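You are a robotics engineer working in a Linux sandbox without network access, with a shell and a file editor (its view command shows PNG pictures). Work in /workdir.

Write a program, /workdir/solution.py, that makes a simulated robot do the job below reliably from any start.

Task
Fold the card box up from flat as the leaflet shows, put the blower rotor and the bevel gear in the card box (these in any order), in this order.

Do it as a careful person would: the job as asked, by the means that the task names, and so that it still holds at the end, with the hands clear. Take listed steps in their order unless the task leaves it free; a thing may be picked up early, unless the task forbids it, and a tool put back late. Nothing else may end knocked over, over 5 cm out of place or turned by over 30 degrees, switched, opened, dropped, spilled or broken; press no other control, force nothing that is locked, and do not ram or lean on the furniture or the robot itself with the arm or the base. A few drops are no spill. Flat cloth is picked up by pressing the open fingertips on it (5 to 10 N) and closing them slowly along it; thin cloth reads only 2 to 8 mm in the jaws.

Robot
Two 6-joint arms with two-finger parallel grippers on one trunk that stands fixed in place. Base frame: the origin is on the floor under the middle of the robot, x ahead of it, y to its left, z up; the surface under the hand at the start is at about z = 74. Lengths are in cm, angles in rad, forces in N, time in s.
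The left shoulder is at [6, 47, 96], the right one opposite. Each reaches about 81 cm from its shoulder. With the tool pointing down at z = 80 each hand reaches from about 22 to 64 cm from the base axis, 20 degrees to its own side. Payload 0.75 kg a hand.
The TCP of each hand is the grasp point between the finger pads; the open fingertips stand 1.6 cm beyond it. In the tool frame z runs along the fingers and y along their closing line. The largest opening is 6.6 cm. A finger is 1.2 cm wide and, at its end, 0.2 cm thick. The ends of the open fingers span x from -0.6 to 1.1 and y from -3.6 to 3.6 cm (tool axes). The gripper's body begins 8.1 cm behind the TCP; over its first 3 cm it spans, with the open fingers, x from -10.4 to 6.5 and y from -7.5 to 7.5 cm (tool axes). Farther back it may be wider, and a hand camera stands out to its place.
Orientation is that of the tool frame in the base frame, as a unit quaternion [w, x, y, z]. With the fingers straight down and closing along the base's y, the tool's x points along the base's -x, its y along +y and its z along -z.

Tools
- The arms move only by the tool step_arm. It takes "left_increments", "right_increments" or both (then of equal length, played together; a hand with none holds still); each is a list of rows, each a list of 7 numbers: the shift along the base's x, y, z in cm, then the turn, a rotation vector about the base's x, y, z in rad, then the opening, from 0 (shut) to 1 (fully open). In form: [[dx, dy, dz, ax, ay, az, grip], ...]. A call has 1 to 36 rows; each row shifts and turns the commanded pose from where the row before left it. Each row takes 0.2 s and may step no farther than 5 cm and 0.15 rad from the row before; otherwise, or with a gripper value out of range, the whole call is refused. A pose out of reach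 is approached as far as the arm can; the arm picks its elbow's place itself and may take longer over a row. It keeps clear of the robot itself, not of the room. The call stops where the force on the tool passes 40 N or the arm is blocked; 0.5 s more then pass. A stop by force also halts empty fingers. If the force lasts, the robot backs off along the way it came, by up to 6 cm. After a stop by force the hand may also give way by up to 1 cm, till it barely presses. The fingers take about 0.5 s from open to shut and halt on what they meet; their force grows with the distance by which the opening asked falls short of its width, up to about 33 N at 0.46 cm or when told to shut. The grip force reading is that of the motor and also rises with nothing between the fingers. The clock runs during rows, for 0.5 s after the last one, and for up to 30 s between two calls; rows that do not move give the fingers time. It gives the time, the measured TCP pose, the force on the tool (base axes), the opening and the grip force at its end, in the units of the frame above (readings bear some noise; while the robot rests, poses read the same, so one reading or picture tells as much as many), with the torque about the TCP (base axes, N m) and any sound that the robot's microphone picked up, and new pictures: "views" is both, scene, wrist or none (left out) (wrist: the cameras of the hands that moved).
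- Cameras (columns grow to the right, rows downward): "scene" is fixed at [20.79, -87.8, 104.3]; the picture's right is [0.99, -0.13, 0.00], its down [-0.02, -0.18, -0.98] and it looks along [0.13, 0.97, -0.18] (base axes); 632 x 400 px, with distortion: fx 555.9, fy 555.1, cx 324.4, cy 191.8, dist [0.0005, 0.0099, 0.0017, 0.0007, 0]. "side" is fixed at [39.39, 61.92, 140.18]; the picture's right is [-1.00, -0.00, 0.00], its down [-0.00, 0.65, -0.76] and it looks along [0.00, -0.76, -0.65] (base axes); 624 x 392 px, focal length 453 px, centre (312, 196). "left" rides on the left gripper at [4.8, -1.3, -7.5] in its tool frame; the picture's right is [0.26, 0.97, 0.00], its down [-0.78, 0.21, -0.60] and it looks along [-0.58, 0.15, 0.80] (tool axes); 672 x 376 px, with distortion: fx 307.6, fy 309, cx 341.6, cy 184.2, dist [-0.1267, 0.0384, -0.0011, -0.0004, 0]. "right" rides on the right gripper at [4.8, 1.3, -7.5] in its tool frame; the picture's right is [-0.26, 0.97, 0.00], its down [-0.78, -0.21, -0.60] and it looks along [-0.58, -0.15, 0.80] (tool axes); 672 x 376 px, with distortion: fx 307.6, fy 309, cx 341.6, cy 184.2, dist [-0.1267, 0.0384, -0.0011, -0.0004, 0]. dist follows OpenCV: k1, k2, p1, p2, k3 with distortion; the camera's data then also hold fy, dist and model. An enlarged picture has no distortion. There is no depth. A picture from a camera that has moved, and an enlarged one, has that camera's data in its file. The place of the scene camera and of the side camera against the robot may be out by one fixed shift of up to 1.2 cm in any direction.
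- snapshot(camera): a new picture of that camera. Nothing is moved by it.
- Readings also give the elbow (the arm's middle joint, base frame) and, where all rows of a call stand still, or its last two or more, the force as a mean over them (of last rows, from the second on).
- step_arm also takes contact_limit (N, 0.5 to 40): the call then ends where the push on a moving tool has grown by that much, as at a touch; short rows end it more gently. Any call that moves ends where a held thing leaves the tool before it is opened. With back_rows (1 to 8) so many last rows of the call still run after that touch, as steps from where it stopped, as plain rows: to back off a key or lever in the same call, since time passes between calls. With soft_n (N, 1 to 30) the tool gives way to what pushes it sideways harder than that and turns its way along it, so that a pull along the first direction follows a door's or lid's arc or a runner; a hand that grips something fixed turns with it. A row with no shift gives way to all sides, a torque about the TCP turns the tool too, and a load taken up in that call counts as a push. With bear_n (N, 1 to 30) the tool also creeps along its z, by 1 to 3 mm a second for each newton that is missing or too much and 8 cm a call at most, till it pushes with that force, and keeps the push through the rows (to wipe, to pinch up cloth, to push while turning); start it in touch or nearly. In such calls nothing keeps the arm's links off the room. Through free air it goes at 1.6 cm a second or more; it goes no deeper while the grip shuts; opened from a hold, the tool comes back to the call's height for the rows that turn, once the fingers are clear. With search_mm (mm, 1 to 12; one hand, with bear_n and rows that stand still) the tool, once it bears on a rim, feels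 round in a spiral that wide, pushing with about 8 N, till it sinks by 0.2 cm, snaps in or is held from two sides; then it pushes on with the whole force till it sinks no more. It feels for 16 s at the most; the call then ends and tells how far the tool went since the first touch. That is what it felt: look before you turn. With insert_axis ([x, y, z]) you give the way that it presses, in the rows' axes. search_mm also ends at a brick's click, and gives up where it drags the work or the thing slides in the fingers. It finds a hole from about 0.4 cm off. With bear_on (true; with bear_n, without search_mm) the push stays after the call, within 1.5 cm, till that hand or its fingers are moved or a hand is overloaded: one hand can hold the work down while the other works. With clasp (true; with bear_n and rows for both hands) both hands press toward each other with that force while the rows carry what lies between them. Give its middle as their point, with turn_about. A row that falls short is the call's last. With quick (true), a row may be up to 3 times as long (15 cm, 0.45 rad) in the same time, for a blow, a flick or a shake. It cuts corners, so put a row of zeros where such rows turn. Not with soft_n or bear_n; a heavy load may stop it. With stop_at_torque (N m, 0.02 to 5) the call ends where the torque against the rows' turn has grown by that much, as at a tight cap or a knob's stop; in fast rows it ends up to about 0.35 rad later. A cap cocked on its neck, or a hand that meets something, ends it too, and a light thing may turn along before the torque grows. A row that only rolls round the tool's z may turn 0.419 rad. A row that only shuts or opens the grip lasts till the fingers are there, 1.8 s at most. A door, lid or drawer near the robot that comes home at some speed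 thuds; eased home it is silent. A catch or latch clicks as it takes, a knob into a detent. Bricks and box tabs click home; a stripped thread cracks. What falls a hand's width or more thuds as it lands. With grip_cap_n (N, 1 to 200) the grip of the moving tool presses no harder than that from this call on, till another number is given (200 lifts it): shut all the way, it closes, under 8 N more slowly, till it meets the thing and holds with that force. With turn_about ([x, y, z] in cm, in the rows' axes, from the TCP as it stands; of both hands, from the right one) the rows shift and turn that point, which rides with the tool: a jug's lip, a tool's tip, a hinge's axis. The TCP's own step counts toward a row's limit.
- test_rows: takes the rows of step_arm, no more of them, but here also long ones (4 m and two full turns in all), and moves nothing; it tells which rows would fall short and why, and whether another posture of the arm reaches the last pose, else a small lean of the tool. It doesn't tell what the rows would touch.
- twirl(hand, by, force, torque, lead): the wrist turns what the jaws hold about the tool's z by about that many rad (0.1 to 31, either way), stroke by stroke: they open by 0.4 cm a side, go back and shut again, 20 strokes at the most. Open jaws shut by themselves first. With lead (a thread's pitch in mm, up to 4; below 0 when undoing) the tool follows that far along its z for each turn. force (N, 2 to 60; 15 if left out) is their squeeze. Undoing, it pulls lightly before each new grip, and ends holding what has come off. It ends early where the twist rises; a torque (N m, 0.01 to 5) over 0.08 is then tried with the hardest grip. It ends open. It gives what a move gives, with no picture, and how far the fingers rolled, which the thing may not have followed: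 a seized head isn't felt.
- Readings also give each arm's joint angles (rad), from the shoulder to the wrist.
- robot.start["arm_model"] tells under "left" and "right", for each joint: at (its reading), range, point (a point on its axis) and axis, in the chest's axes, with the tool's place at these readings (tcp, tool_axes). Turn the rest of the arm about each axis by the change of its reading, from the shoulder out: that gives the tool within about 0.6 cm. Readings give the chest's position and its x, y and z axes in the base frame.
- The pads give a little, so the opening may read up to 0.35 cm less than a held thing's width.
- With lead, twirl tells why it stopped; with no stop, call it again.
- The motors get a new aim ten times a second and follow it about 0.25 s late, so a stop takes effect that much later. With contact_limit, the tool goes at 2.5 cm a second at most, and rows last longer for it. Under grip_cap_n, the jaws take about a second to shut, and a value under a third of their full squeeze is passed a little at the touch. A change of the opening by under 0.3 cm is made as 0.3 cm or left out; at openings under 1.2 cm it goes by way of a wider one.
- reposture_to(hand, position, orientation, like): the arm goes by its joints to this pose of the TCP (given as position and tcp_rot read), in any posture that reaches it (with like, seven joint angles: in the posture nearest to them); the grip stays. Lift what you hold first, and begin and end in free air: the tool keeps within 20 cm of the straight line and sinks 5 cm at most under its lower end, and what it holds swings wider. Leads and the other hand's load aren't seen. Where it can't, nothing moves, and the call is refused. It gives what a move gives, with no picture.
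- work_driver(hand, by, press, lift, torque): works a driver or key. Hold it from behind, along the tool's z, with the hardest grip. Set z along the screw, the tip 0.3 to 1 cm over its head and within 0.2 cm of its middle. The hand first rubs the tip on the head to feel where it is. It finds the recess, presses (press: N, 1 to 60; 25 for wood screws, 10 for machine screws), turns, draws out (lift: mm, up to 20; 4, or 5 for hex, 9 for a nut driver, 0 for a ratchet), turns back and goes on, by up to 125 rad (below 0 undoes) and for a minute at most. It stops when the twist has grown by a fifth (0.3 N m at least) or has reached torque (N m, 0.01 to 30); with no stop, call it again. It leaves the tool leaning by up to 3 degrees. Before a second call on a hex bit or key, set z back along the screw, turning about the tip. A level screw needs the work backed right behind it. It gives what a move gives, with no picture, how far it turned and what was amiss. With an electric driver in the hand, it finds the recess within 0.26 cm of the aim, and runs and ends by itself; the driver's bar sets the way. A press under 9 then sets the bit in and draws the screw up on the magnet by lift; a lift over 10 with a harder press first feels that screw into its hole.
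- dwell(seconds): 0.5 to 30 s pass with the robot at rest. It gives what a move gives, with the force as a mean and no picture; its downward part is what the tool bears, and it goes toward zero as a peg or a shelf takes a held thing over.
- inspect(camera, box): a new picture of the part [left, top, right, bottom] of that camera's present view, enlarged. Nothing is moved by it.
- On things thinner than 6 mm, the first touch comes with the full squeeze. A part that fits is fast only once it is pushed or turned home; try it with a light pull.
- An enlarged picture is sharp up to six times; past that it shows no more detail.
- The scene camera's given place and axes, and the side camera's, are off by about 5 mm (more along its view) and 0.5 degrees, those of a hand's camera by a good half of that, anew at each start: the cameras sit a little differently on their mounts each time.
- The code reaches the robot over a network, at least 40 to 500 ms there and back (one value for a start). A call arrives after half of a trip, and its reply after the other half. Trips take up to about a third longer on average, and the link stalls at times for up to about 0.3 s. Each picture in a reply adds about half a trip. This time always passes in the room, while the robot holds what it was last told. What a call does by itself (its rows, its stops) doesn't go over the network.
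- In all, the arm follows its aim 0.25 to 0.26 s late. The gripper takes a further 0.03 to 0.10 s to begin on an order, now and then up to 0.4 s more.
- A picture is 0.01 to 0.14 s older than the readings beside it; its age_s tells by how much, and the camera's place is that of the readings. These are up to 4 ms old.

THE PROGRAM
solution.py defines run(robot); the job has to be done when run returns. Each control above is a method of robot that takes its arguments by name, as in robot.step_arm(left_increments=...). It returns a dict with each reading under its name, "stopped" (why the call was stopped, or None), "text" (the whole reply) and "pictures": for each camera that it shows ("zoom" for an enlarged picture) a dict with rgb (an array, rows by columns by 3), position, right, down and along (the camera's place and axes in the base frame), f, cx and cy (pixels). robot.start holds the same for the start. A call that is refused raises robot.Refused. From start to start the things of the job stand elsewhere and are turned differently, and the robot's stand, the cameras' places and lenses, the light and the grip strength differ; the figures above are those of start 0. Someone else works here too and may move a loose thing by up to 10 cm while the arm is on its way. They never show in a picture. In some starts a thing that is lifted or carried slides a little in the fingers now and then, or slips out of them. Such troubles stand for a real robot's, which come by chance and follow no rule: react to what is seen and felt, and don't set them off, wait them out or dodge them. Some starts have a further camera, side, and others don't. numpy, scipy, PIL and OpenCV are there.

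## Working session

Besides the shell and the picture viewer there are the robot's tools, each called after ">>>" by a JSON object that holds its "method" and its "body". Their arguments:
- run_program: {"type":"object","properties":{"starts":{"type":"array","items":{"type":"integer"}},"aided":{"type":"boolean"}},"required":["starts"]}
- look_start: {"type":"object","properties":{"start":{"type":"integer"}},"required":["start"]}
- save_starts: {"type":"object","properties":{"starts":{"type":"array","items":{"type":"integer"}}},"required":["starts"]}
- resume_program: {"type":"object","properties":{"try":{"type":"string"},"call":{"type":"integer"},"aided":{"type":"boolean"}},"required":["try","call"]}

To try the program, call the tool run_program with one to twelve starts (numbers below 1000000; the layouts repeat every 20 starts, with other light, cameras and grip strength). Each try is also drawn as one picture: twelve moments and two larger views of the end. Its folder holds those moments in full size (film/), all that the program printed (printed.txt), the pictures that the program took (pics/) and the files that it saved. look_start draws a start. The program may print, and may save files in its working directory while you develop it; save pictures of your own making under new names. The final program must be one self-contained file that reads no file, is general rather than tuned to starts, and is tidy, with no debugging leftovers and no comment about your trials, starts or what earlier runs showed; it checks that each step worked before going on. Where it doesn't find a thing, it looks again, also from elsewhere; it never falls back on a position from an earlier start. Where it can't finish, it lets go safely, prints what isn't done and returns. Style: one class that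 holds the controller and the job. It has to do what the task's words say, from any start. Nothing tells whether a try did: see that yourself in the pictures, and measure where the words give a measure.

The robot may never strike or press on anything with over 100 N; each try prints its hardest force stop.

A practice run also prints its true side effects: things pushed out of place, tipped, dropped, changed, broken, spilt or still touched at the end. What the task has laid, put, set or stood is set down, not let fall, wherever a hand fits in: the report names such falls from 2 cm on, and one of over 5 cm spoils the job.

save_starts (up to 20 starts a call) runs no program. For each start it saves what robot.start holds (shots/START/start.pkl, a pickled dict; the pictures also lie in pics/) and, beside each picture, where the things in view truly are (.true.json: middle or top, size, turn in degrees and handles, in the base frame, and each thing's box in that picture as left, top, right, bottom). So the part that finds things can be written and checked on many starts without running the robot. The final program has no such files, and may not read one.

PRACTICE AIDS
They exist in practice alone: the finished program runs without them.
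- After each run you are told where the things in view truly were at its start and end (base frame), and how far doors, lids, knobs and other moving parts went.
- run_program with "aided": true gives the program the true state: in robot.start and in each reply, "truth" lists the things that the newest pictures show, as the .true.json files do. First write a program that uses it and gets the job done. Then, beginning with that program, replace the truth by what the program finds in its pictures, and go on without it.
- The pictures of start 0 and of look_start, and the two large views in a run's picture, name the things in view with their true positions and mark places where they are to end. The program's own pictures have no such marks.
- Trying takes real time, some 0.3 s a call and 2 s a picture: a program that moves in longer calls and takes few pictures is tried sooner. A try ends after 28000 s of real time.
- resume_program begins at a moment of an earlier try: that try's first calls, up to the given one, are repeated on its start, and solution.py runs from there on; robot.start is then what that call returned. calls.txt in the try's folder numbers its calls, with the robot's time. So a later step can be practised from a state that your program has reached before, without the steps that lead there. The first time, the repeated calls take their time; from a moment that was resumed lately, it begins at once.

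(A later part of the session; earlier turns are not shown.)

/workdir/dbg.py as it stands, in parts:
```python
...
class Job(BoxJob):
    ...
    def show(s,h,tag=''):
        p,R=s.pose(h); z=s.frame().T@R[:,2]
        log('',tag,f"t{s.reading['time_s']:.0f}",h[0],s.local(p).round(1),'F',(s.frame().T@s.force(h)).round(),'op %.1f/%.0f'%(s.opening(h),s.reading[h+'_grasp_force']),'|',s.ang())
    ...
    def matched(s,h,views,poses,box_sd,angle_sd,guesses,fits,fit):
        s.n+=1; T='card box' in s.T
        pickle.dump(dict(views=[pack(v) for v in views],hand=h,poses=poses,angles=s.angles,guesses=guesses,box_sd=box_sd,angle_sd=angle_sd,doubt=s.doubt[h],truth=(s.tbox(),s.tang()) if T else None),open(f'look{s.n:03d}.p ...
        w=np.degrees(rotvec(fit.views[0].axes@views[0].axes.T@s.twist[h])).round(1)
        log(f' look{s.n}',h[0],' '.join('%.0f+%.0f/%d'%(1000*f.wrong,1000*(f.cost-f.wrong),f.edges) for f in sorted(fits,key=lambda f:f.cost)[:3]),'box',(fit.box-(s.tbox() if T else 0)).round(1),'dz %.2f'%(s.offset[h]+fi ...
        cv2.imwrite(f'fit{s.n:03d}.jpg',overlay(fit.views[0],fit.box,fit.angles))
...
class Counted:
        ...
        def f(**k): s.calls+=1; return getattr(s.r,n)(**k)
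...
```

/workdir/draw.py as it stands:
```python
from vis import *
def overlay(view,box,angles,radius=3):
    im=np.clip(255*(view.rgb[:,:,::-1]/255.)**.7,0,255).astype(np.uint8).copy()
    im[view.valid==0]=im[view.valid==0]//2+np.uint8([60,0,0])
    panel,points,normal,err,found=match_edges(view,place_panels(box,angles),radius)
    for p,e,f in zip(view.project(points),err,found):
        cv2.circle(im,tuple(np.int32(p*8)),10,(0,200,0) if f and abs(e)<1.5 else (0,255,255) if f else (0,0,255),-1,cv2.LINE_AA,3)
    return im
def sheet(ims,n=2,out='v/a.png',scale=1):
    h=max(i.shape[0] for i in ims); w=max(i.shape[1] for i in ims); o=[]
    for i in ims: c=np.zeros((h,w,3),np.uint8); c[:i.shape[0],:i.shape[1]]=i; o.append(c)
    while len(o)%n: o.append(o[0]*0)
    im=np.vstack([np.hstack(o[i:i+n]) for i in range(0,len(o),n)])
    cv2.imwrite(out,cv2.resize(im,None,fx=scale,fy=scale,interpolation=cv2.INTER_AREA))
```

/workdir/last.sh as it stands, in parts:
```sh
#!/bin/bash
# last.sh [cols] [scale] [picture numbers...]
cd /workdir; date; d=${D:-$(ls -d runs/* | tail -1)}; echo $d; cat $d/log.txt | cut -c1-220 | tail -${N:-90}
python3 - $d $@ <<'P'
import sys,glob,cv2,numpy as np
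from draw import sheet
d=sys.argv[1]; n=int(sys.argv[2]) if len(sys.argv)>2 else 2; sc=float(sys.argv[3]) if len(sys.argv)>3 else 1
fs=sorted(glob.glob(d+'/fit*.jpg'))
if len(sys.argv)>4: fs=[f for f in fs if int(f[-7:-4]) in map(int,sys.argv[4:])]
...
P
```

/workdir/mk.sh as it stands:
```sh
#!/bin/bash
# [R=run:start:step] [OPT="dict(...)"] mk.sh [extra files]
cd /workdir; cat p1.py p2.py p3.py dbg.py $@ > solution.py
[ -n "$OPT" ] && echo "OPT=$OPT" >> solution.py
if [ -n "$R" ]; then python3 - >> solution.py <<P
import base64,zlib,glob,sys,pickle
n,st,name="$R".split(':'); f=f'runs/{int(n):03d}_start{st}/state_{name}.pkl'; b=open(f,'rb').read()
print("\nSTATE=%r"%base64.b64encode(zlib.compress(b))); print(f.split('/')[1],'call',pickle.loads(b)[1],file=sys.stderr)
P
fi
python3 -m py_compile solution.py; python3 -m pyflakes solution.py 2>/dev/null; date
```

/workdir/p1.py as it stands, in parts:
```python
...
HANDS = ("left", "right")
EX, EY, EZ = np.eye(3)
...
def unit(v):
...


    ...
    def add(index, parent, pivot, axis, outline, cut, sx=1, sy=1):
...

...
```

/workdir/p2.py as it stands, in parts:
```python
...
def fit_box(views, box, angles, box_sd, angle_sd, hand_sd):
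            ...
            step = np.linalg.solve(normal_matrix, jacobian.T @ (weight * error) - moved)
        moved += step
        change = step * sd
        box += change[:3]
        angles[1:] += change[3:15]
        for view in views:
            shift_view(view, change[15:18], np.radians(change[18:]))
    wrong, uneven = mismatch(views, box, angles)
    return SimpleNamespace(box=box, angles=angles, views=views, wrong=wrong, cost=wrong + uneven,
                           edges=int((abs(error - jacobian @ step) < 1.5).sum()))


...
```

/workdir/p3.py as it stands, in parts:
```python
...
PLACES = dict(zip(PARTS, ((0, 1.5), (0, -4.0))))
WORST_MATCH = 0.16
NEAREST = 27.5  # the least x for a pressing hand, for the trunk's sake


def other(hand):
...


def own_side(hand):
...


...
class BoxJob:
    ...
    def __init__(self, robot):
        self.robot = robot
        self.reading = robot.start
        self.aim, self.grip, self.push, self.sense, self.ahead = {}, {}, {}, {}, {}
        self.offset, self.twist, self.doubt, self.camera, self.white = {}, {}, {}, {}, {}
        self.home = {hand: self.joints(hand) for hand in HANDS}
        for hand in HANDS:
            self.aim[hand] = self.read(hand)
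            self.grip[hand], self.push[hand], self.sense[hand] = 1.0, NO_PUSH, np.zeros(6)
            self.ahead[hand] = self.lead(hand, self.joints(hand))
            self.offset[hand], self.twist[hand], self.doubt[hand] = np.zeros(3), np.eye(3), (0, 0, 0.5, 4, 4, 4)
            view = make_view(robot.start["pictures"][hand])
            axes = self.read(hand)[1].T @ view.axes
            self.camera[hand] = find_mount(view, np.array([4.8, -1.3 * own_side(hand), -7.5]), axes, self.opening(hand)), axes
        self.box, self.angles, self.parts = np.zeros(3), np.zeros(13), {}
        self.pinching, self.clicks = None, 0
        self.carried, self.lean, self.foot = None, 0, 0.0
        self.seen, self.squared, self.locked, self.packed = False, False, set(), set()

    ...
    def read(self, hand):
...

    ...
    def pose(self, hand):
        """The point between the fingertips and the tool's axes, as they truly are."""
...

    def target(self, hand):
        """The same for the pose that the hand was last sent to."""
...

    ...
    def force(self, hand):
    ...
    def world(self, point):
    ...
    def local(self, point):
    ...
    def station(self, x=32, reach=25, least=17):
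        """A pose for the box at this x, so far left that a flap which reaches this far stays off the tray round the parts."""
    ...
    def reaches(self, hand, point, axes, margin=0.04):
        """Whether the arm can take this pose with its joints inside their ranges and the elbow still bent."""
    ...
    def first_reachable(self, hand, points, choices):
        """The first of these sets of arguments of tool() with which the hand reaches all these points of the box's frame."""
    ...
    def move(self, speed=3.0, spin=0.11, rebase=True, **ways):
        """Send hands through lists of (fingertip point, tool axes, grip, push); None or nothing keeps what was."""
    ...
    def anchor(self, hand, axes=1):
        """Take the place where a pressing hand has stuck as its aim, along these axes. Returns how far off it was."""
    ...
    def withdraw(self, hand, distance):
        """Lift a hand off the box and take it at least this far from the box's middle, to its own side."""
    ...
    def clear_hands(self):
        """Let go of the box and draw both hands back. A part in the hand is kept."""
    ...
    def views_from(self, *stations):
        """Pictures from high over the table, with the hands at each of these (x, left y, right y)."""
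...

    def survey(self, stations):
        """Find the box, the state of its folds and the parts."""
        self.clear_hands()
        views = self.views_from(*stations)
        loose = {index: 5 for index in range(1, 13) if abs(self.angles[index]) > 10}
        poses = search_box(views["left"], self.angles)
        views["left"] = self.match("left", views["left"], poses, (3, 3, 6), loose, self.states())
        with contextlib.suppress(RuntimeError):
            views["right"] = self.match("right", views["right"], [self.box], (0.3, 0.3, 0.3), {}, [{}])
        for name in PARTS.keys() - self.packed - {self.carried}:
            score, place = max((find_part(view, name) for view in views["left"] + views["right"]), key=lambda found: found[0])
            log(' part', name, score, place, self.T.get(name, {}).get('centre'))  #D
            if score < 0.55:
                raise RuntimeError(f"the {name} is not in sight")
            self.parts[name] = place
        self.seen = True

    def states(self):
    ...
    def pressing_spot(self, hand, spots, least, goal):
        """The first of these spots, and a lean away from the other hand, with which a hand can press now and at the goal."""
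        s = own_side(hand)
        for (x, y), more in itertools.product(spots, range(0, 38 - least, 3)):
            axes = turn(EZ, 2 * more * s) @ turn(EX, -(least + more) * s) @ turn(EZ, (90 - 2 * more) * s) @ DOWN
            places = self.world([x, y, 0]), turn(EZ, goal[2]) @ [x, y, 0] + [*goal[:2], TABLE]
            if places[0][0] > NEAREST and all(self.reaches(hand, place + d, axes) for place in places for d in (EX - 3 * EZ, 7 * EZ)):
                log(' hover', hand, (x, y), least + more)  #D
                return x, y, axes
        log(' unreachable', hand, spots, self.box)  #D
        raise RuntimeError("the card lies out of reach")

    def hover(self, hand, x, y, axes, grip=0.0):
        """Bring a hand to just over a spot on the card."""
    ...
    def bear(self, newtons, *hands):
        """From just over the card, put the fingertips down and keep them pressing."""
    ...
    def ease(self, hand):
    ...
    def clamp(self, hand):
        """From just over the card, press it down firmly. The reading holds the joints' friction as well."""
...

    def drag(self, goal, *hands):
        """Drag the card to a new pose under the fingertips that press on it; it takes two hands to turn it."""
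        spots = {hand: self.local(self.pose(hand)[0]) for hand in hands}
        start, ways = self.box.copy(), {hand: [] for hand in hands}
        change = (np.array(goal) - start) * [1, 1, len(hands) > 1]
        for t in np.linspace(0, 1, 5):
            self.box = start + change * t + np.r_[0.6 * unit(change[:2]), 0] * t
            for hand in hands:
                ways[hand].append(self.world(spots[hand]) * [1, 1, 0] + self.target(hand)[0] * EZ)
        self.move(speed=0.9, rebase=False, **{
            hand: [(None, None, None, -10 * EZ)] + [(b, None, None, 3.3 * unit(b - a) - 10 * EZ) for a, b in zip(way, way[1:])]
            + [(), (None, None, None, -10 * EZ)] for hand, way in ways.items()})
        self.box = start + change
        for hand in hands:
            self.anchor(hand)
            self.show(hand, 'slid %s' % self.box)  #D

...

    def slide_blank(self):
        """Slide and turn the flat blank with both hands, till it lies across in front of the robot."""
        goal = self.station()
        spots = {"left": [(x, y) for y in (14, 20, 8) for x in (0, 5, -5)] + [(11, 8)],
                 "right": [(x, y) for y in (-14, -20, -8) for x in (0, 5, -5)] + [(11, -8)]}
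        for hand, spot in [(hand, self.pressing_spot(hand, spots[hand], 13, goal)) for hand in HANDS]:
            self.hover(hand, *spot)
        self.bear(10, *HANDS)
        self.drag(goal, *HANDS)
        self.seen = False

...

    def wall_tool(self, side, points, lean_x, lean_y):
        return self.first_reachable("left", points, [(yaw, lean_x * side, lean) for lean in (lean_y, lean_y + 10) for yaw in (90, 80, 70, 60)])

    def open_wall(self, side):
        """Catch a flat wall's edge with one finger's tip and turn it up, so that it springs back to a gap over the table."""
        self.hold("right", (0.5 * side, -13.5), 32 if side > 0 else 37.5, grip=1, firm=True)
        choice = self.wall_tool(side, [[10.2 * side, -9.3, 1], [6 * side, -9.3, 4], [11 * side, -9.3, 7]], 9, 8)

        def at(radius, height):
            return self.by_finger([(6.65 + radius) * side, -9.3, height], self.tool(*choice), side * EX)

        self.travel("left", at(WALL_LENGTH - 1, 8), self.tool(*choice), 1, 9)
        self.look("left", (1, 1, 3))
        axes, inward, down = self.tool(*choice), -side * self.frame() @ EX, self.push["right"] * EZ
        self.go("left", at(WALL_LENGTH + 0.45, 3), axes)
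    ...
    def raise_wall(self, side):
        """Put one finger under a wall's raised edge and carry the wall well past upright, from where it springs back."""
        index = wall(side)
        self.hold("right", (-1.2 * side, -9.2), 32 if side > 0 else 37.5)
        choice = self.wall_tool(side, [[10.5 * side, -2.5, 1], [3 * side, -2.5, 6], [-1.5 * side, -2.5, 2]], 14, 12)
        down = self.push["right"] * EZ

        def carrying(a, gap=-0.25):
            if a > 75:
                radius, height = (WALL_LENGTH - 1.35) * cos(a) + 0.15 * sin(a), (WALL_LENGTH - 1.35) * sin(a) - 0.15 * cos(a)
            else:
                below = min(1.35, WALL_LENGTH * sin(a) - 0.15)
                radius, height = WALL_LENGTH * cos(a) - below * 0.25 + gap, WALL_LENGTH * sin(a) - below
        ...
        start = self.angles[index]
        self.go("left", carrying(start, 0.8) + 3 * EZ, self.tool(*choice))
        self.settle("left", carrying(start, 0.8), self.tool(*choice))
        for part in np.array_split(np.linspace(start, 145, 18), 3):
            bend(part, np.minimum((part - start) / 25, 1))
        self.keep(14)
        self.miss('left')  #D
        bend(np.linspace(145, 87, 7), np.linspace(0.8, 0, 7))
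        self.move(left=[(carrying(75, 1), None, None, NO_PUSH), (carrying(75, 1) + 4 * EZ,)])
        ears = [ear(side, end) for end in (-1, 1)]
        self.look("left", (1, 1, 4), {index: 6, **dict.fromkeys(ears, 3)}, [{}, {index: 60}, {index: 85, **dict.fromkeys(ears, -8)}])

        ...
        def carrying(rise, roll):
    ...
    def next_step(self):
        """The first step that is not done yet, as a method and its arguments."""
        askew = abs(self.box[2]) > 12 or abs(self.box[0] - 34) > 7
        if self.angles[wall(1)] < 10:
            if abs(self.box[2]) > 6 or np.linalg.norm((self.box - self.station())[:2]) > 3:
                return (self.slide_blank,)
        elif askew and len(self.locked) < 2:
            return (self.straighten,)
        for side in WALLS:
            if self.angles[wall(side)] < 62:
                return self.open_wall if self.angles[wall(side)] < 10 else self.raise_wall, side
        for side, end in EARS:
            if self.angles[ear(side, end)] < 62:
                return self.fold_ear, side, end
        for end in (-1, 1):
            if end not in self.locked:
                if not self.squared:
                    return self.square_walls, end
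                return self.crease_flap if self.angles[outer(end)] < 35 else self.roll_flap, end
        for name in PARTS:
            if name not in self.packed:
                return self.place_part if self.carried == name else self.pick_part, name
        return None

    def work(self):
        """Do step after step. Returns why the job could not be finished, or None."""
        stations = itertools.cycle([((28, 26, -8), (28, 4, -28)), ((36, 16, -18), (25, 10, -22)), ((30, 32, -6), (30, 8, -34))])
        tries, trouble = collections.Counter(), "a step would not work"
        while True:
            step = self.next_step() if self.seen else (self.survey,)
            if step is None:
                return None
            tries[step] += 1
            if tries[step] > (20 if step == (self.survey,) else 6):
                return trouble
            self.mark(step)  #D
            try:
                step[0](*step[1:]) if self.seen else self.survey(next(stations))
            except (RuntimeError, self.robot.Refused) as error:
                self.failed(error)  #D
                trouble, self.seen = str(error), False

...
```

```bash
cd /workdir; for s in 10 3 13; do echo == $s; awk '/^STEP [0-9]+ open_wall -1/,/^STEP [0-9]+ raise_wall -1/' runs/069_start$s/log.txt | cut -c1-150 | head -12; done; awk '/^STEP [0-9]+ raise_wall -1/,/^STEP [0-9]+ fold/' runs/069_start10/log.txt | cut -c1-150;  awk '/^STEP [0-9]+ raise_wall 1/,/^STEP [0-9]+ open/' runs/069_start3/log.txt | cut -c1-150; grep -h slid runs/069_start*/log.txt | cut -c1-130
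```

```text
== 10
STEP 10 open_wall -1 call 165 t258 | B86 rb-9 lb-9 box[31.3 16.7  6. ] t0
 hover right (-0.5, -13.5) 28
 look22 r 22+147/54 box [-0.   0.2  0.5] dz -0.14 w [-0.1  2.4 -1.1] B74 lb-1
 slid [37.5  17.    6.54] t272 r [ -0.3 -13.4   0.4] F [-6. -3. 14.] op 6.5/0 | B85 rb-9 lb-9 box[37.  17.1  8. ] t0
 clamp [  0.   0. -29.] t279 r [ -0.5 -13.9   0.3] F [ 9. 11. 23.] op 6.6/0 | B85 rb-9 lb-9 box[36.6 16.5  9. ] t0
 hold t279 r [ -0.5 -13.9   0.3] F [ 9. 11. 23.] op 6.6/0 | B85 rb-9 lb-9 box[36.6 16.5  9. ] t0
 axes left (90, -9, 8)
 look23 l 9+268/136 box [0.2 0.3 0.2] dz 0.05 w [-2.7  0.7  3.4] B74 lb-1
 down -0.01 t288 l [-10.2  -9.2   0.6] F [ 1. -2. 12.] op 6.6/0 | B85 rb-9 lb-9 box[36.6 16.5  9. ] t0
   m [-0.6  0.1  0. ] [-6.  1.  9.] [-10.2  -9.2   0.6] H24 B85 rb-9 lb-9 box[36.3 16.3  9. ] t0
   m [-0.5  0.   0.1] [-11.  -4.  11.] [-10.1  -9.3   0.6] H27 B85 rb-9 lb-9 box[36.1 16.1  9. ] t0
   m [-0.5 -0.   0. ] [-15.   5.  10.] [-10.1  -9.3   0.6] H25 B85 rb-9 lb-9 box[36.2 16.   9. ] t0
== 3
STEP 9 open_wall -1 call 136 t253 | B86 rb-9 lb-9 box[30.9 17.6  6. ] t0
 hover right (-0.5, -13.5) 28
 look20 r 20+128/84 box [ 0.5 -0.5  0. ] dz -0.69 w [-2.4  0.5  0.1] B88 rb-8 lb-9
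 slid [37.5  17.    6.05] t269 r [ -0.4 -13.8   0.5] F [-9. -5. 15.] op 6.6/1 | B85 rb-9 lb-9 box[35.9 17.8 11. ] t0
 clamp [  0.   0. -29.] t276 r [ -0.6 -14.2   0.4] F [11. 14. 23.] op 6.5/0 | B85 rb-9 lb-9 box[35.9 17.7 11. ] t0
 hold t276 r [ -0.6 -14.2   0.4] F [11. 14. 23.] op 6.5/0 | B85 rb-9 lb-9 box[35.9 17.7 11. ] t0
 axes left (80, -9, 8)
 look21 l 10+259/139 box [-0.  -0.4 -1.4] dz -0.06 w [ 2.9 -0.9 -6.1] B88 rb-8 lb-9
 down -0.05 t286 l [-10.2  -9.8   0.6] F [-0. -3.  8.] op 6.6/0 | B85 rb-9 lb-9 box[35.8 17.6 11. ] t0
   m [-0.5  0.1  0. ] [-6. -3.  9.] [-10.2  -9.8   0.6] H28 B85 rb-9 lb-9 box[35.6 17.4 12. ] t0
   m [-0.4  0.1  0.1] [-9. -5.  7.] [-10.1  -9.8   0.7] H28 B85 rb-9 lb-9 box[35.3 17.1 12. ] t0
   m [-0.4  0.1  0.1] [-16.   5.   6.] [-10.1  -9.8   0.7] H28 B85 rb-9 lb-9 box[35.3 17.1 12. ] t0
== 13
STEP 8 open_wall -1 call 106 t167 | B85 rb-3 lb-3 box[31.2 22.8  6. ] t0
 hover right (-0.5, -13.5) 28
 look18 r 20+142/69 box [0.1 0.  0.1] dz -0.35 w [ 0.   0.3 -0.2] B86 rb-8 lb-4
 slid [37.5  22.06  6.1 ] t180 r [ -0.2 -13.5   0.4] F [-8. -6. 17.] op 6.6/1 | B84 rb-3 lb-3 box[36.4 22.3 10. ] t0
 clamp [  0.    0.  -33.5] t186 r [ -0.8 -14.6   0.3] F [ 8. 12. 27.] op 6.5/0 | B84 rb-3 lb-3 box[35.8 21.1 10. ] t0
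 hold t186 r [ -0.8 -14.6   0.3] F [ 8. 12. 27.] op 6.5/0 | B84 rb-3 lb-3 box[35.8 21.1 10. ] t0
 axes left (90, -9, 8)
 look19 l 10+246/146 box [ 0.  -0.6 -1. ] dz -0.20 w [-1.5  1.   1.7] B86 rb-8 lb-4
  # ["left hand out of reach, approached as far as the arm can: row 3 (row 3: the arm would meet the robot's body; short by 0.6 cm and 0.017 rad)"]
 down -0.17 t192 l [-10.1  -9.2   0.4] F [-1.  5.  2.] op 6.6/0 | B84 rb-3 lb-3 box[35.8 21.1 10. ] t0
   m [ 0.   0.2 -0.1] [-6.  1.  5.] [-9.6 -9.1  0.4] H28 B84 rb-3 lb-3 box[35.7 21.  10. ] t0
   m [ 0.1  0.2 -0. ] [-11.   0.   8.] [-9.6 -9.1  0.4] H30 B84 rb-3 lb-3 box[35.7 20.9 10. ] t0
STEP 11 raise_wall -1 call 204 t306 | F22 B85 rb-9 lb-9 box[36.7 16.1  7. ] t0
 hover right (1.2, -9.2) 28
 look25 r 23+161/61 box [-0.2  0.2  0.6] dz -0.16 w [-0.6  2.1 -1.1] F16 B74 lb-1
 hold t318 r [ 1.  -9.4  0.4] F [5. 6. 8.] op 0.0/25 | F22 B85 rb-9 lb-9 box[37.5 16.7  8. ] t0
 axes left (80, -14, 12)
 look26 l 8+264/87 box [ 0.3  0.2 -0.1] dz 0.01 w [-3.3  0.1  3.6] F19 B74 lb-1
   m [ 0.3 -0.1  0.1] [-4.  2. -6.] [-6.1 -3.1  5.1] H14 F64 B85 rb-9 lb-9 box[37.5 16.7  7. ] t0
   m [ 0.7  0.5 -0. ] [-9.  7. -1.] [-2.  -2.5  6. ] H14 F100 B85 rf-0 rb-9 lb-9 Ro2 box[38.8 16.7 -1. ] t1
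   m [0.5 0.2 0.3] [-6.  5.  9.] [ 0.9 -2.8  4.4] H16 F136 B85 rf-3 lf-3 rb-9 lb-9 box[39.1 16.7 -3. ] t0
   m [0.6 0.2 0.2] [-4.  3.  6.] [ 1.  -2.8  4.3] H16 F139 B85 rf-8 lf-8 rb-9 lb-9 box[39.1 16.7 -3. ] t0
   m [-0.  -0.1  0.2] [ 3. -5. -3.] [-4.  -3.1  6.2] H19 F82 B85 rf-1 lf-1 rb-9 lb-9 box[39.2 16.8 -3. ] t0
 look27 l 22+333/107 425+341/11 614+341/11 box [0.  0.2 0.4] dz 0.34 w [-3.9  0.2  3.8] F81 B74 rf-8 lf-8 lb-1
STEP 12 fold_ear -1 1 call 221 t347 | F82 B85 rf-1 lf-1 rb-9 lb-9 box[39.2 16.8 -3. ] t0
STEP 8 raise_wall 1 call 112 t198 | B19 box[29.4 17.6  1. ] t0
 hover right (-1.2, -9.2) 28
 look17 r 16+207/96 box [ 0.3 -0.4  0.6] dz -0.64 w [-2.5  0.6  0.2] B17
 slid [32.   17.    0.61] t214 r [-1.8 -9.2  0.5] F [-7. -8. 19.] op 0.0/16 | B19 box[31.3 17.6  2. ] t0
 hold t218 r [-2.  -9.7  0.3] F [-2. -2. 12.] op 0.0/16 | B19 box[31.5 17.3  2. ] t0
 axes left (90, 14, 12)
 look18 l 12+91/119 box [ 0.6 -0.2 -0.8] dz -0.14 w [ 2.1 -0.8 -5.8] B19
   m [-0.2  0.7  0.5] [10. -1. -2.] [ 6.1 -1.8  5.4] H17 B58 box[31.1 17.5  4. ] t0
   m [-1.3  0.5  0.2] [ 8. -2. -1.] [ 1.4 -2.   6.1] H13 B108 box[31.  17.5  5. ] t0
   m [-0.4  0.5  0.4] [ 4.  1. 15.] [-0.9 -2.   4.3] H14 B140 rb-9 lb-9 box[30.9 17.6  6. ] t0
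   m [-0.7  0.5  0.1] [4. 1. 9.] [-1.1 -2.   4.1] H13 B144 rb-22 lb-22 box[30.9 17.6  6. ] t0
   m [-0.   0.2  0.2] [-4.  2.  1.] [ 3.8 -2.3  6.1] H10 B86 rb-9 lb-9 box[30.9 17.6  6. ] t0
 look19 l 25+115/141 171+142/67 286+142/67 box [ 0.3 -0.4 -1.1] dz -0.15 w [ 1.9 -0.6 -5.9] B88 rb-8 lb-9
STEP 9 open_wall -1 call 136 t253 | B86 rb-9 lb-9 box[30.9 17.6  6. ] t0
STEP 2 slide_blank  call 6 t6 |  box[35.4  0.5 36. ] t0
 slid [32. 17.  0.] t32 l [ 3.5 15.2  0.3] F [ 5. -1.  4.] op 0.0/24 |  box[31.3 15.8  9. ] t0
 slid [32. 17.  0.] t32 r [  0.2 -14.    0.3] F [ 2. -1. 15.] op 0.0/25 |  box[31.3 15.8  9. ] t0
STEP 4 slide_blank  call 25 t43 |  box[31.3 15.8  8. ] t0
 slid [32. 17.  0.] t66 l [-0.9 15.1  0.3] F [-2. -1.  9.] op 0.0/26 |  box[31.6 17.4  5. ] t0
 slid [32. 17.  0.] t66 r [  0.6 -14.1   0.3] F [-0. -4. 13.] op 0.0/26 |  box[31.6 17.4  5. ] t0
 slid [32.   17.    0.62] t109 r [ -0.4 -13.9   0.5] F [5. 3. 7.] op 6.6/0 |  box[29.8 17.3  3. ] t0
STEP 8 slide_blank  call 87 t136 |  box[28.7 17.2  6. ] t0
 slid [32. 17.  0.] t153 l [-0.2 14.6  0.3] F [-3. -2. 16.] op 0.0/25 |  box[32.3 17.4  3. ] t0
 slid [32. 17.  0.] t153 r [  0.8 -14.1   0.3] F [-5. -3. 14.] op 0.0/25 |  box[32.3 17.4  3. ] t0
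 slid [32.   17.   -1.11] t184 r [ -0.5 -14.    0.6] F [5. 4. 7.] op 6.6/0 |  box[30.1 17.3  0. ] t0
STEP 11 slide_blank  call 143 t211 |  box[28.5 17.3  5. ] t0
STEP 2 slide_blank  call 6 t5 |  box[35.  14.2  0. ] t0
 slid [32. 17.  0.] t32 l [-1.3 14.6  0.3] F [-1. -2.  4.] op 0.0/24 |  box[32.  16.4  0. ] t0
 slid [32. 17.  0.] t32 r [ -0.2 -14.2   0.3] F [ 4. -0. 13.] op 0.0/26 |  box[32.  16.4  0. ] t0
STEP 6 slide_blank  call 91 t131 |  box[29.4 15.   9. ] t0
 slid [32. 17.  0.] t150 l [ 5.5 14.   0.3] F [-4.  0. 16.] op 0.0/25 |  box[32.8 16.6  0. ] t0
 slid [32. 17.  0.] t150 r [  0.7 -13.6   0.3] F [ 4.  5. 11.] op 0.0/26 |  box[32.8 16.6  0. ] t0
 slid [37.5  17.    6.54] t272 r [ -0.3 -13.4   0.4] F [-6. -3. 14.] op 6.5/0 | B85 rb-9 lb-9 box[37.  17.1  8. ] t0
STEP 2 slide_blank  call 6 t5 |  box[35.3 26.6 24. ] t0
FAILED RuntimeError('a pose was out of reach') ['slide_blank:848', 'drag:814', 'move:630']  box[33.2 23.3  8. ] t0
STEP 4 slide_blank  call 28 t42 |  box[32.7 23.8  6. ] t0
 slid [32.   22.53  0.  ] t67 l [-0.7 13.3 -0.1] F [-4.  0.  6.] op 0.0/14 |  box[31.7 21.4  1. ] t0
 slid [32.   22.53  0.  ] t67 r [ -0.4 -15.4   0.2] F [ 0. -2. 12.] op 0.0/15 |  box[31.7 21.4  1. ] t0
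 slid [32.   23.22 -0.53] t100 r [  0.8 -13.3   0.4] F [ 2.  3. 13.] op 6.6/0 |  box[32.2 23.2  0. ] t0
 slid [37.5  22.06  6.1 ] t180 r [ -0.2 -13.5   0.4] F [-8. -6. 17.] op 6.6/1 | B84 rb-3 lb-3 box[36.4 22.3 10. ] t0
 slid [37.5  21.93  8.13] t239 r [ 1.1 -9.4  0.5] F [-1. -0. 12.] op 0.0/17 | F20 B84 rb-3 lb-3 Rt0 box[37.5 21.7  9. ] t0
STEP 2 slide_blank  call 6 t6 |  box[26.  19.8 24. ] t0
 slid [32.   18.05  0.  ] t36 l [11.8  8.3  0.4] F [-1.  0. 13.] op 0.0/16 |  box[32.3 17.8  4. ] t0
 slid [32.   18.05  0.  ] t36 r [  0.7 -15.4   0.2] F [ 1. -3. 13.] op 0.0/15 |  box[32.3 17.8  4. ] t0
STEP 5 slide_blank  call 57 t102 | B0 box[31.5 18.   8. ] t0
 slid [32.   17.76  0.  ] t124 l [ 1.7 13.7  0.3] F [-2. -1. 11.] op 0.0/15 | B0 box[33.  17.5 -1. ] t0
 slid [32.   17.76  0.  ] t124 r [  0.1 -14.7   0.2] F [4. 4. 8.] op 0.0/16 | B0 box[33.  17.5 -1. ] t0
 slid [32.   17.   -1.89] t161 r [ -0.6 -13.6   0.6] F [5. 3. 7.] op 6.6/0 | B0 box[31.2 17.6 -4. ] t0
 slid [32.   17.    0.61] t214 r [-1.8 -9.2  0.5] F [-7. -8. 19.] op 0.0/16 | B19 box[31.3 17.6  2. ] t0
 slid [37.5  17.    6.05] t269 r [ -0.4 -13.8   0.5] F [-9. -5. 15.] op 6.6/1 | B85 rb-9 lb-9 box[35.9 17.8 11. ] t0
```

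```bash
cd /workdir; awk '/^STEP [0-9]+ raise_wall 1/,/^STEP [0-9]+ open/' runs/069_start10/log.txt | cut -c1-150; D=runs/069_start10 N=0 ./last.sh 2 1 21 22 23 27
```

```text
STEP 9 raise_wall 1 call 145 t214 | B22 box[31.8 16.5  3. ] t0
 hover right (-1.2, -9.2) 28
 look19 r 15+184/88 box [-0.   0.3  0.8] dz -0.06 w [ 0.1  2.2 -1.1] B18
 hold t226 r [-1.6 -9.5  0.4] F [-2. -5. 17.] op 0.0/25 | B22 box[31.7 16.4  3. ] t0
 axes left (90, 14, 12)
 look20 l 16+75/130 box [0.1 0.2 0.1] dz 0.01 w [-2.3  0.   3.6] B20
   m [-0.3  0.3  0.3] [10. -2. -3.] [ 6.  -2.2  5.2] H21 B62 box[31.5 16.5  4. ] t0
   m [-1.2  0.5 -0.1] [ 9. -2. -2.] [ 1.4 -2.   5.8] H19 B111 box[31.4 16.6  5. ] t0
   m [-0.3  0.3  0.3] [ 4.  3. 12.] [-0.8 -2.2  4.3] H17 B140 rb-8 lb-8 box[31.3 16.7  6. ] t0
   m [-0.5  0.3  0. ] [4. 1. 9.] [-1.  -2.2  4. ] H18 B144 rb-22 lb-22 box[31.3 16.7  6. ] t0
   m [-0.1  0.   0. ] [-5.  3.  1.] [ 3.7 -2.5  5.9] H16 B86 rb-9 lb-9 box[31.3 16.7  6. ] t0
 look21 l 36+99/96 35+109/156 273+123/57 box [-0.1  0.1 -0.4] dz 0.03 w [-2.5  0.5  3.5] B74 lb-1
STEP 10 open_wall -1 call 165 t258 | B86 rb-9 lb-9 box[31.3 16.7  6. ] t0
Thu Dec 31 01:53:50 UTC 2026
runs/069_start10
```

View /workdir/v/a.png

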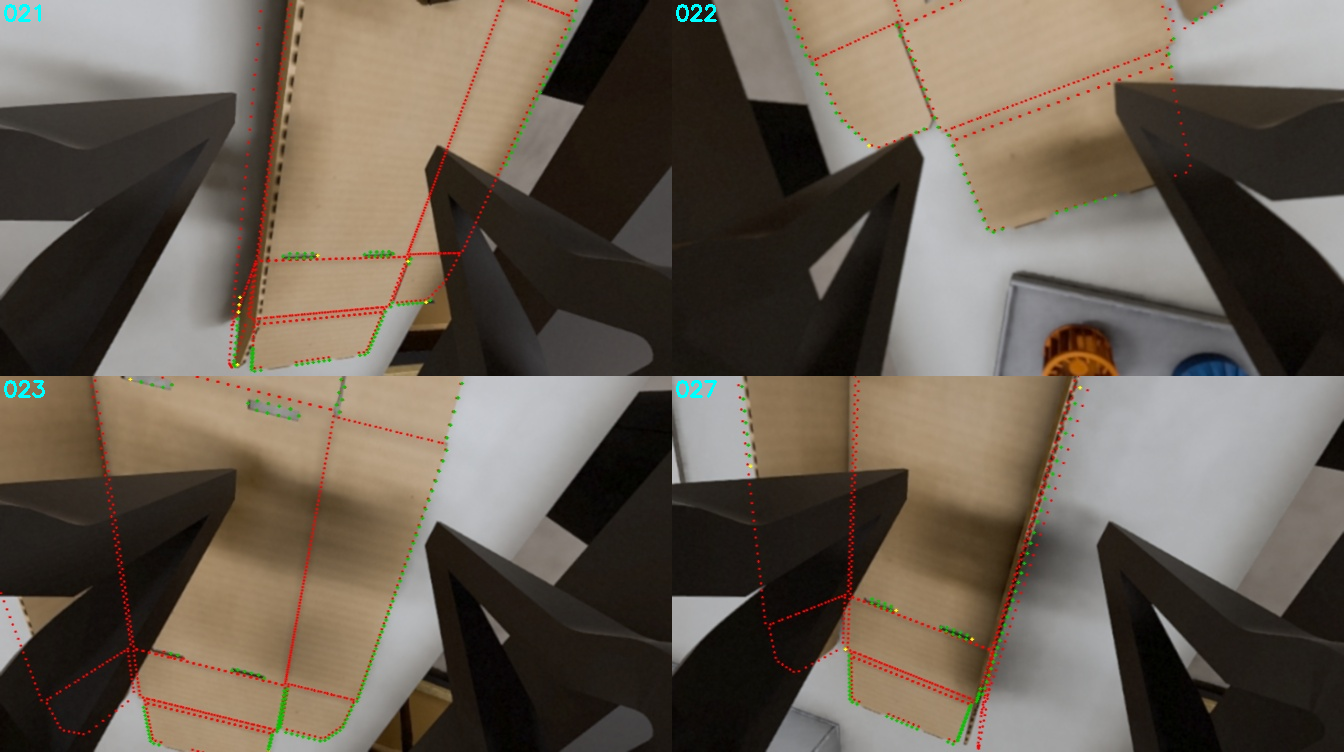

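```bash
cd /workdir; cat > ed.py <<'P'
class Ed:
    def __init__(s,f): s.f=f; s.s=open(f).read()
    def __enter__(s): return s
    def __exit__(s,e,*a):
        if not e: open(s.f,'w').write(s.s)
    def rep(s,a,b,n=1):
        assert s.s.count(a)==n,(s.s.count(a),a); s.s=s.s.replace(a,b)
    def span(s,a,b,new):
        i=s.s.index(a); j=s.s.index(b,i); s.s=s.s[:i]+new+s.s[j:]
P
python3 - <<'P'
from ed import Ed
with Ed('p2.py') as e:
    e.rep('''    return SimpleNamespace(box=box, angles=angles, views=views, wrong=wrong, cost=wrong + uneven,
                           edges=int((abs(error - jacobian @ step) < 1.5).sum()))''','''    edges = int((abs(error - jacobian @ step) < 1.5).sum())
    return SimpleNamespace(box=box, angles=angles, views=views, wrong=wrong, edges=edges, cost=wrong + uneven - edges / 2000)''')
with Ed('p3.py') as e:
    e.rep('''if places[0][0] > NEAREST and all(self.reaches(hand, place + d, axes) for place in places for d in (EX - 3 * EZ, 7 * EZ)):''',
          '''if all(place[0] > NEAREST and self.reaches(hand, place + d, axes) for place in places for d in (EX - 3 * EZ, 7 * EZ)):''')
    e.rep('''            if score < 0.55:
                raise RuntimeError(f"the {name} is not in sight")
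            self.parts[name] = place
''','''            if score > 0.55:
                self.parts[name] = place
            elif name not in self.parts or len(self.locked) == 2:
                raise RuntimeError(f"the {name} is not in sight")
''')
    e.rep('''        self.clear_hands()
        views = self.views_from(*stations)''','''        self.clear_hands()
        self.misses += 1
        views = self.views_from(*STATIONS[(self.misses - 1) % len(STATIONS)])''')
    e.rep('''        self.seen = True
''','''        self.seen, self.misses = True, 0
''')
    e.rep('def survey(self, stations):','def survey(self):')
    e.rep('''        stations = itertools.cycle([((28, 26, -8), (28, 4, -28)), ((36, 16, -18), (25, 10, -22)), ((30, 32, -6), (30, 8, -34))])
''','')
    e.rep('step[0](*step[1:]) if self.seen else self.survey(next(stations))','step[0](*step[1:])')
    e.rep('self.pinching, self.clicks = None, 0','self.pinching, self.clicks, self.misses = None, 0, 0')
    e.rep('WORST_MATCH = 0.16\n','WORST_MATCH = 0.16\nSTATIONS = ((28, 26, -8), (28, 4, -28)), ((36, 16, -18), (25, 10, -22)), ((30, 32, -6), (30, 8, -34))\n')
    e.span('    def drag(','    def slide_blank(','''    def drag(self, change, *hands):
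        """Shift and turn the card under the fingertips that press on it. The soft arms lag, so they are sent a little too far."""
        spots = {hand: self.local(self.pose(hand)[0]) for hand in hands}
        start, ways = self.box.copy(), {hand: [] for hand in hands}
        for t in np.linspace(0, 1, 5):
            self.box = start + t * (change + np.r_[0.7 * unit(change[:2]), 0.15 * change[2] + np.clip(change[2], -2, 2)])
            for hand in hands:
                ways[hand].append(self.world(spots[hand]) * [1, 1, 0] + self.target(hand)[0] * EZ)
        self.move(speed=0.9, rebase=False, **{
            hand: [(None, None, None, -10 * EZ)] + [(b, None, None, 3.3 * unit(b - a) - 10 * EZ) for a, b in zip(way, way[1:])]
            + [(), (None, None, None, -10 * EZ)] for hand, way in ways.items()})
        self.box = start + change
        for hand in hands:
            self.anchor(hand)
            self.show(hand, 'slid %s' % self.box)  #D

    def hold(self, hand, spot, x, least=28, grip=0.0, firm=False):
        """Press the card down at this spot, and drag it till its middle is at this x and clear of the tray."""
        change = (self.station(x) - self.box) * [1, 1, 0]
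        change *= np.linalg.norm(change) > 1.3
        now = self.local(self.pose(hand)[0])
        self.withdraw(other(hand), 12 if hand == "right" else 22)
        if np.linalg.norm(now[:2] - spot) > 2 or now[2] > 1.5 or self.force(hand)[2] < 8 or not self.push[hand].any():
            spots = spot, np.add(spot, (0, 0.9 * own_side(hand)))
            self.hover(hand, *self.pressing_spot(hand, spots, least, self.box + change), grip)
        elif firm or change.any():
            self.ease(hand)
        else:
            return
        if change.any():
            self.bear(12, hand)
            self.drag(change, hand)
            self.ease(hand)
        self.clamp(hand) if firm else self.bear(12, hand)
        self.show(hand, 'hold')  #D

''')
    e.rep('''        goal = self.station()
        spots''','''        goal = self.station() + FIRST_HEADING * EZ
        spots''')
    e.rep('self.drag(goal, *HANDS)','self.drag(goal - self.box, *HANDS)')
    e.rep('WORST_MATCH = 0.16\n','WORST_MATCH = 0.16\nFIRST_HEADING = -4  # the blank turns the other way as it is worked on\nWALL_X = {1: 32, -1: 38.5}\n')
    e.rep('32 if side > 0 else 37.5','WALL_X[side]',2)
    e.rep('if abs(self.box[2]) > 6 or np','if abs(self.box[2] - FIRST_HEADING) > 8 or np')
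    e.rep('''    def wall_tool(self, side, points, lean_x, lean_y):
        return self.first_reachable("left", points, [(yaw, lean_x * side, lean) for lean in (lean_y, lean_y + 10) for yaw in (90, 80, 70, 60)])
''','''    def wall_tool(self, side, points, yaw, lean_x, lean_y):
        return self.first_reachable("left", points, [(yaw - less, lean_x * side, lean_y + more) for more in (0, 10) for less in (0, 10, 20)])
''')
    e.rep('[11 * side, -9.3, 7]], 9, 8)','[11 * side, -9.3, 7]], 90 + 13 * side, 7, 8)')
    e.rep('[-1.5 * side, -2.5, 2]], 14, 12)','[-1.5 * side, -2.5, 2]], 90, 12.5 + 1.5 * side, 12)')
    e.rep('''        """Catch a flat wall's edge with one finger's tip and turn it up, so that it springs back to a gap over the table."""''',
    '''        """Catch a flat wall's edge with a finger's lowest corner and turn it up, so that it springs back to a gap over the table."""''')
    e.rep('''(carrying(75, 1) + 4 * EZ,)])''','''(carrying(75, 1) + 4 * EZ,), (self.world([0, 1, 13]),)])''')
with Ed('t11.py') as e:
    e.s=e.s.replace('37.5','38.5')
with Ed('dbg.py') as e:
    e.rep("1000*(f.cost-f.wrong)","1000*(f.cost-f.wrong)+f.edges/2")
P
python3 t11.py | cut -c1-190 | grep -E "None|^(1|13|14|15|0|3) "; OPT="dict(until='fold_ear',maxfail=3,maxrep=3,tmax=400)" ./mk.sh
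```

```text
0 [35.4  0.5 36. ] 17.0 17.0 10.0 7.0 [(5, 14, 13), (0, -14, 13), (0.5, -13.5, 28), (-1.2, -9.2, 28), (-0.5, -13.5, 28), (1.2, -9.2, 28)]
1 [ 38.7  23.  -11. ] 23.9 18.8 12.4 11.2 [(0, 14, 13), (0, -14, 19), (0.5, -13.5, 28), (-1.2, -9.2, 28), (-0.5, -13.5, 28), (1.2, -9.2, 31)]
3 [26.  19.8 24. ] 17.8 17.6 10.0 7.0 [(11, 8, 13), (0, -14, 13), (0.5, -13.5, 28), (-1.2, -9.2, 28), (-0.5, -13.5, 28), (1.2, -9.2, 28)]
13 [35.3 26.6 24. ] 22.7 21.5 11.2 10.0 [(0, 14, 13), (0, -20, 28), (0.5, -13.5, 28), (-1.2, -9.2, 28), (-0.5, -13.5, 28), (1.2, -9.2, 37)]
14 [33.5 25.  -2. ] 20.3 17.0 10.0 7.6 [(0, 14, 13), (0, -14, 19), (0.5, -13.5, 28), (-1.2, -9.2, 28), (-0.5, -13.5, 28), (1.2, -9.2, 28)]
15 [29.7 26.9 -3. ] 19.5 19.5 10.0 7.0 [(0, 14, 13), (0, -14, 19), (0.5, -13.5, 28), (-1.2, -9.2, 28), (-0.5, -13.5, 28), (1.2, -9.2, 31)]
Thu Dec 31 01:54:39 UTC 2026
```

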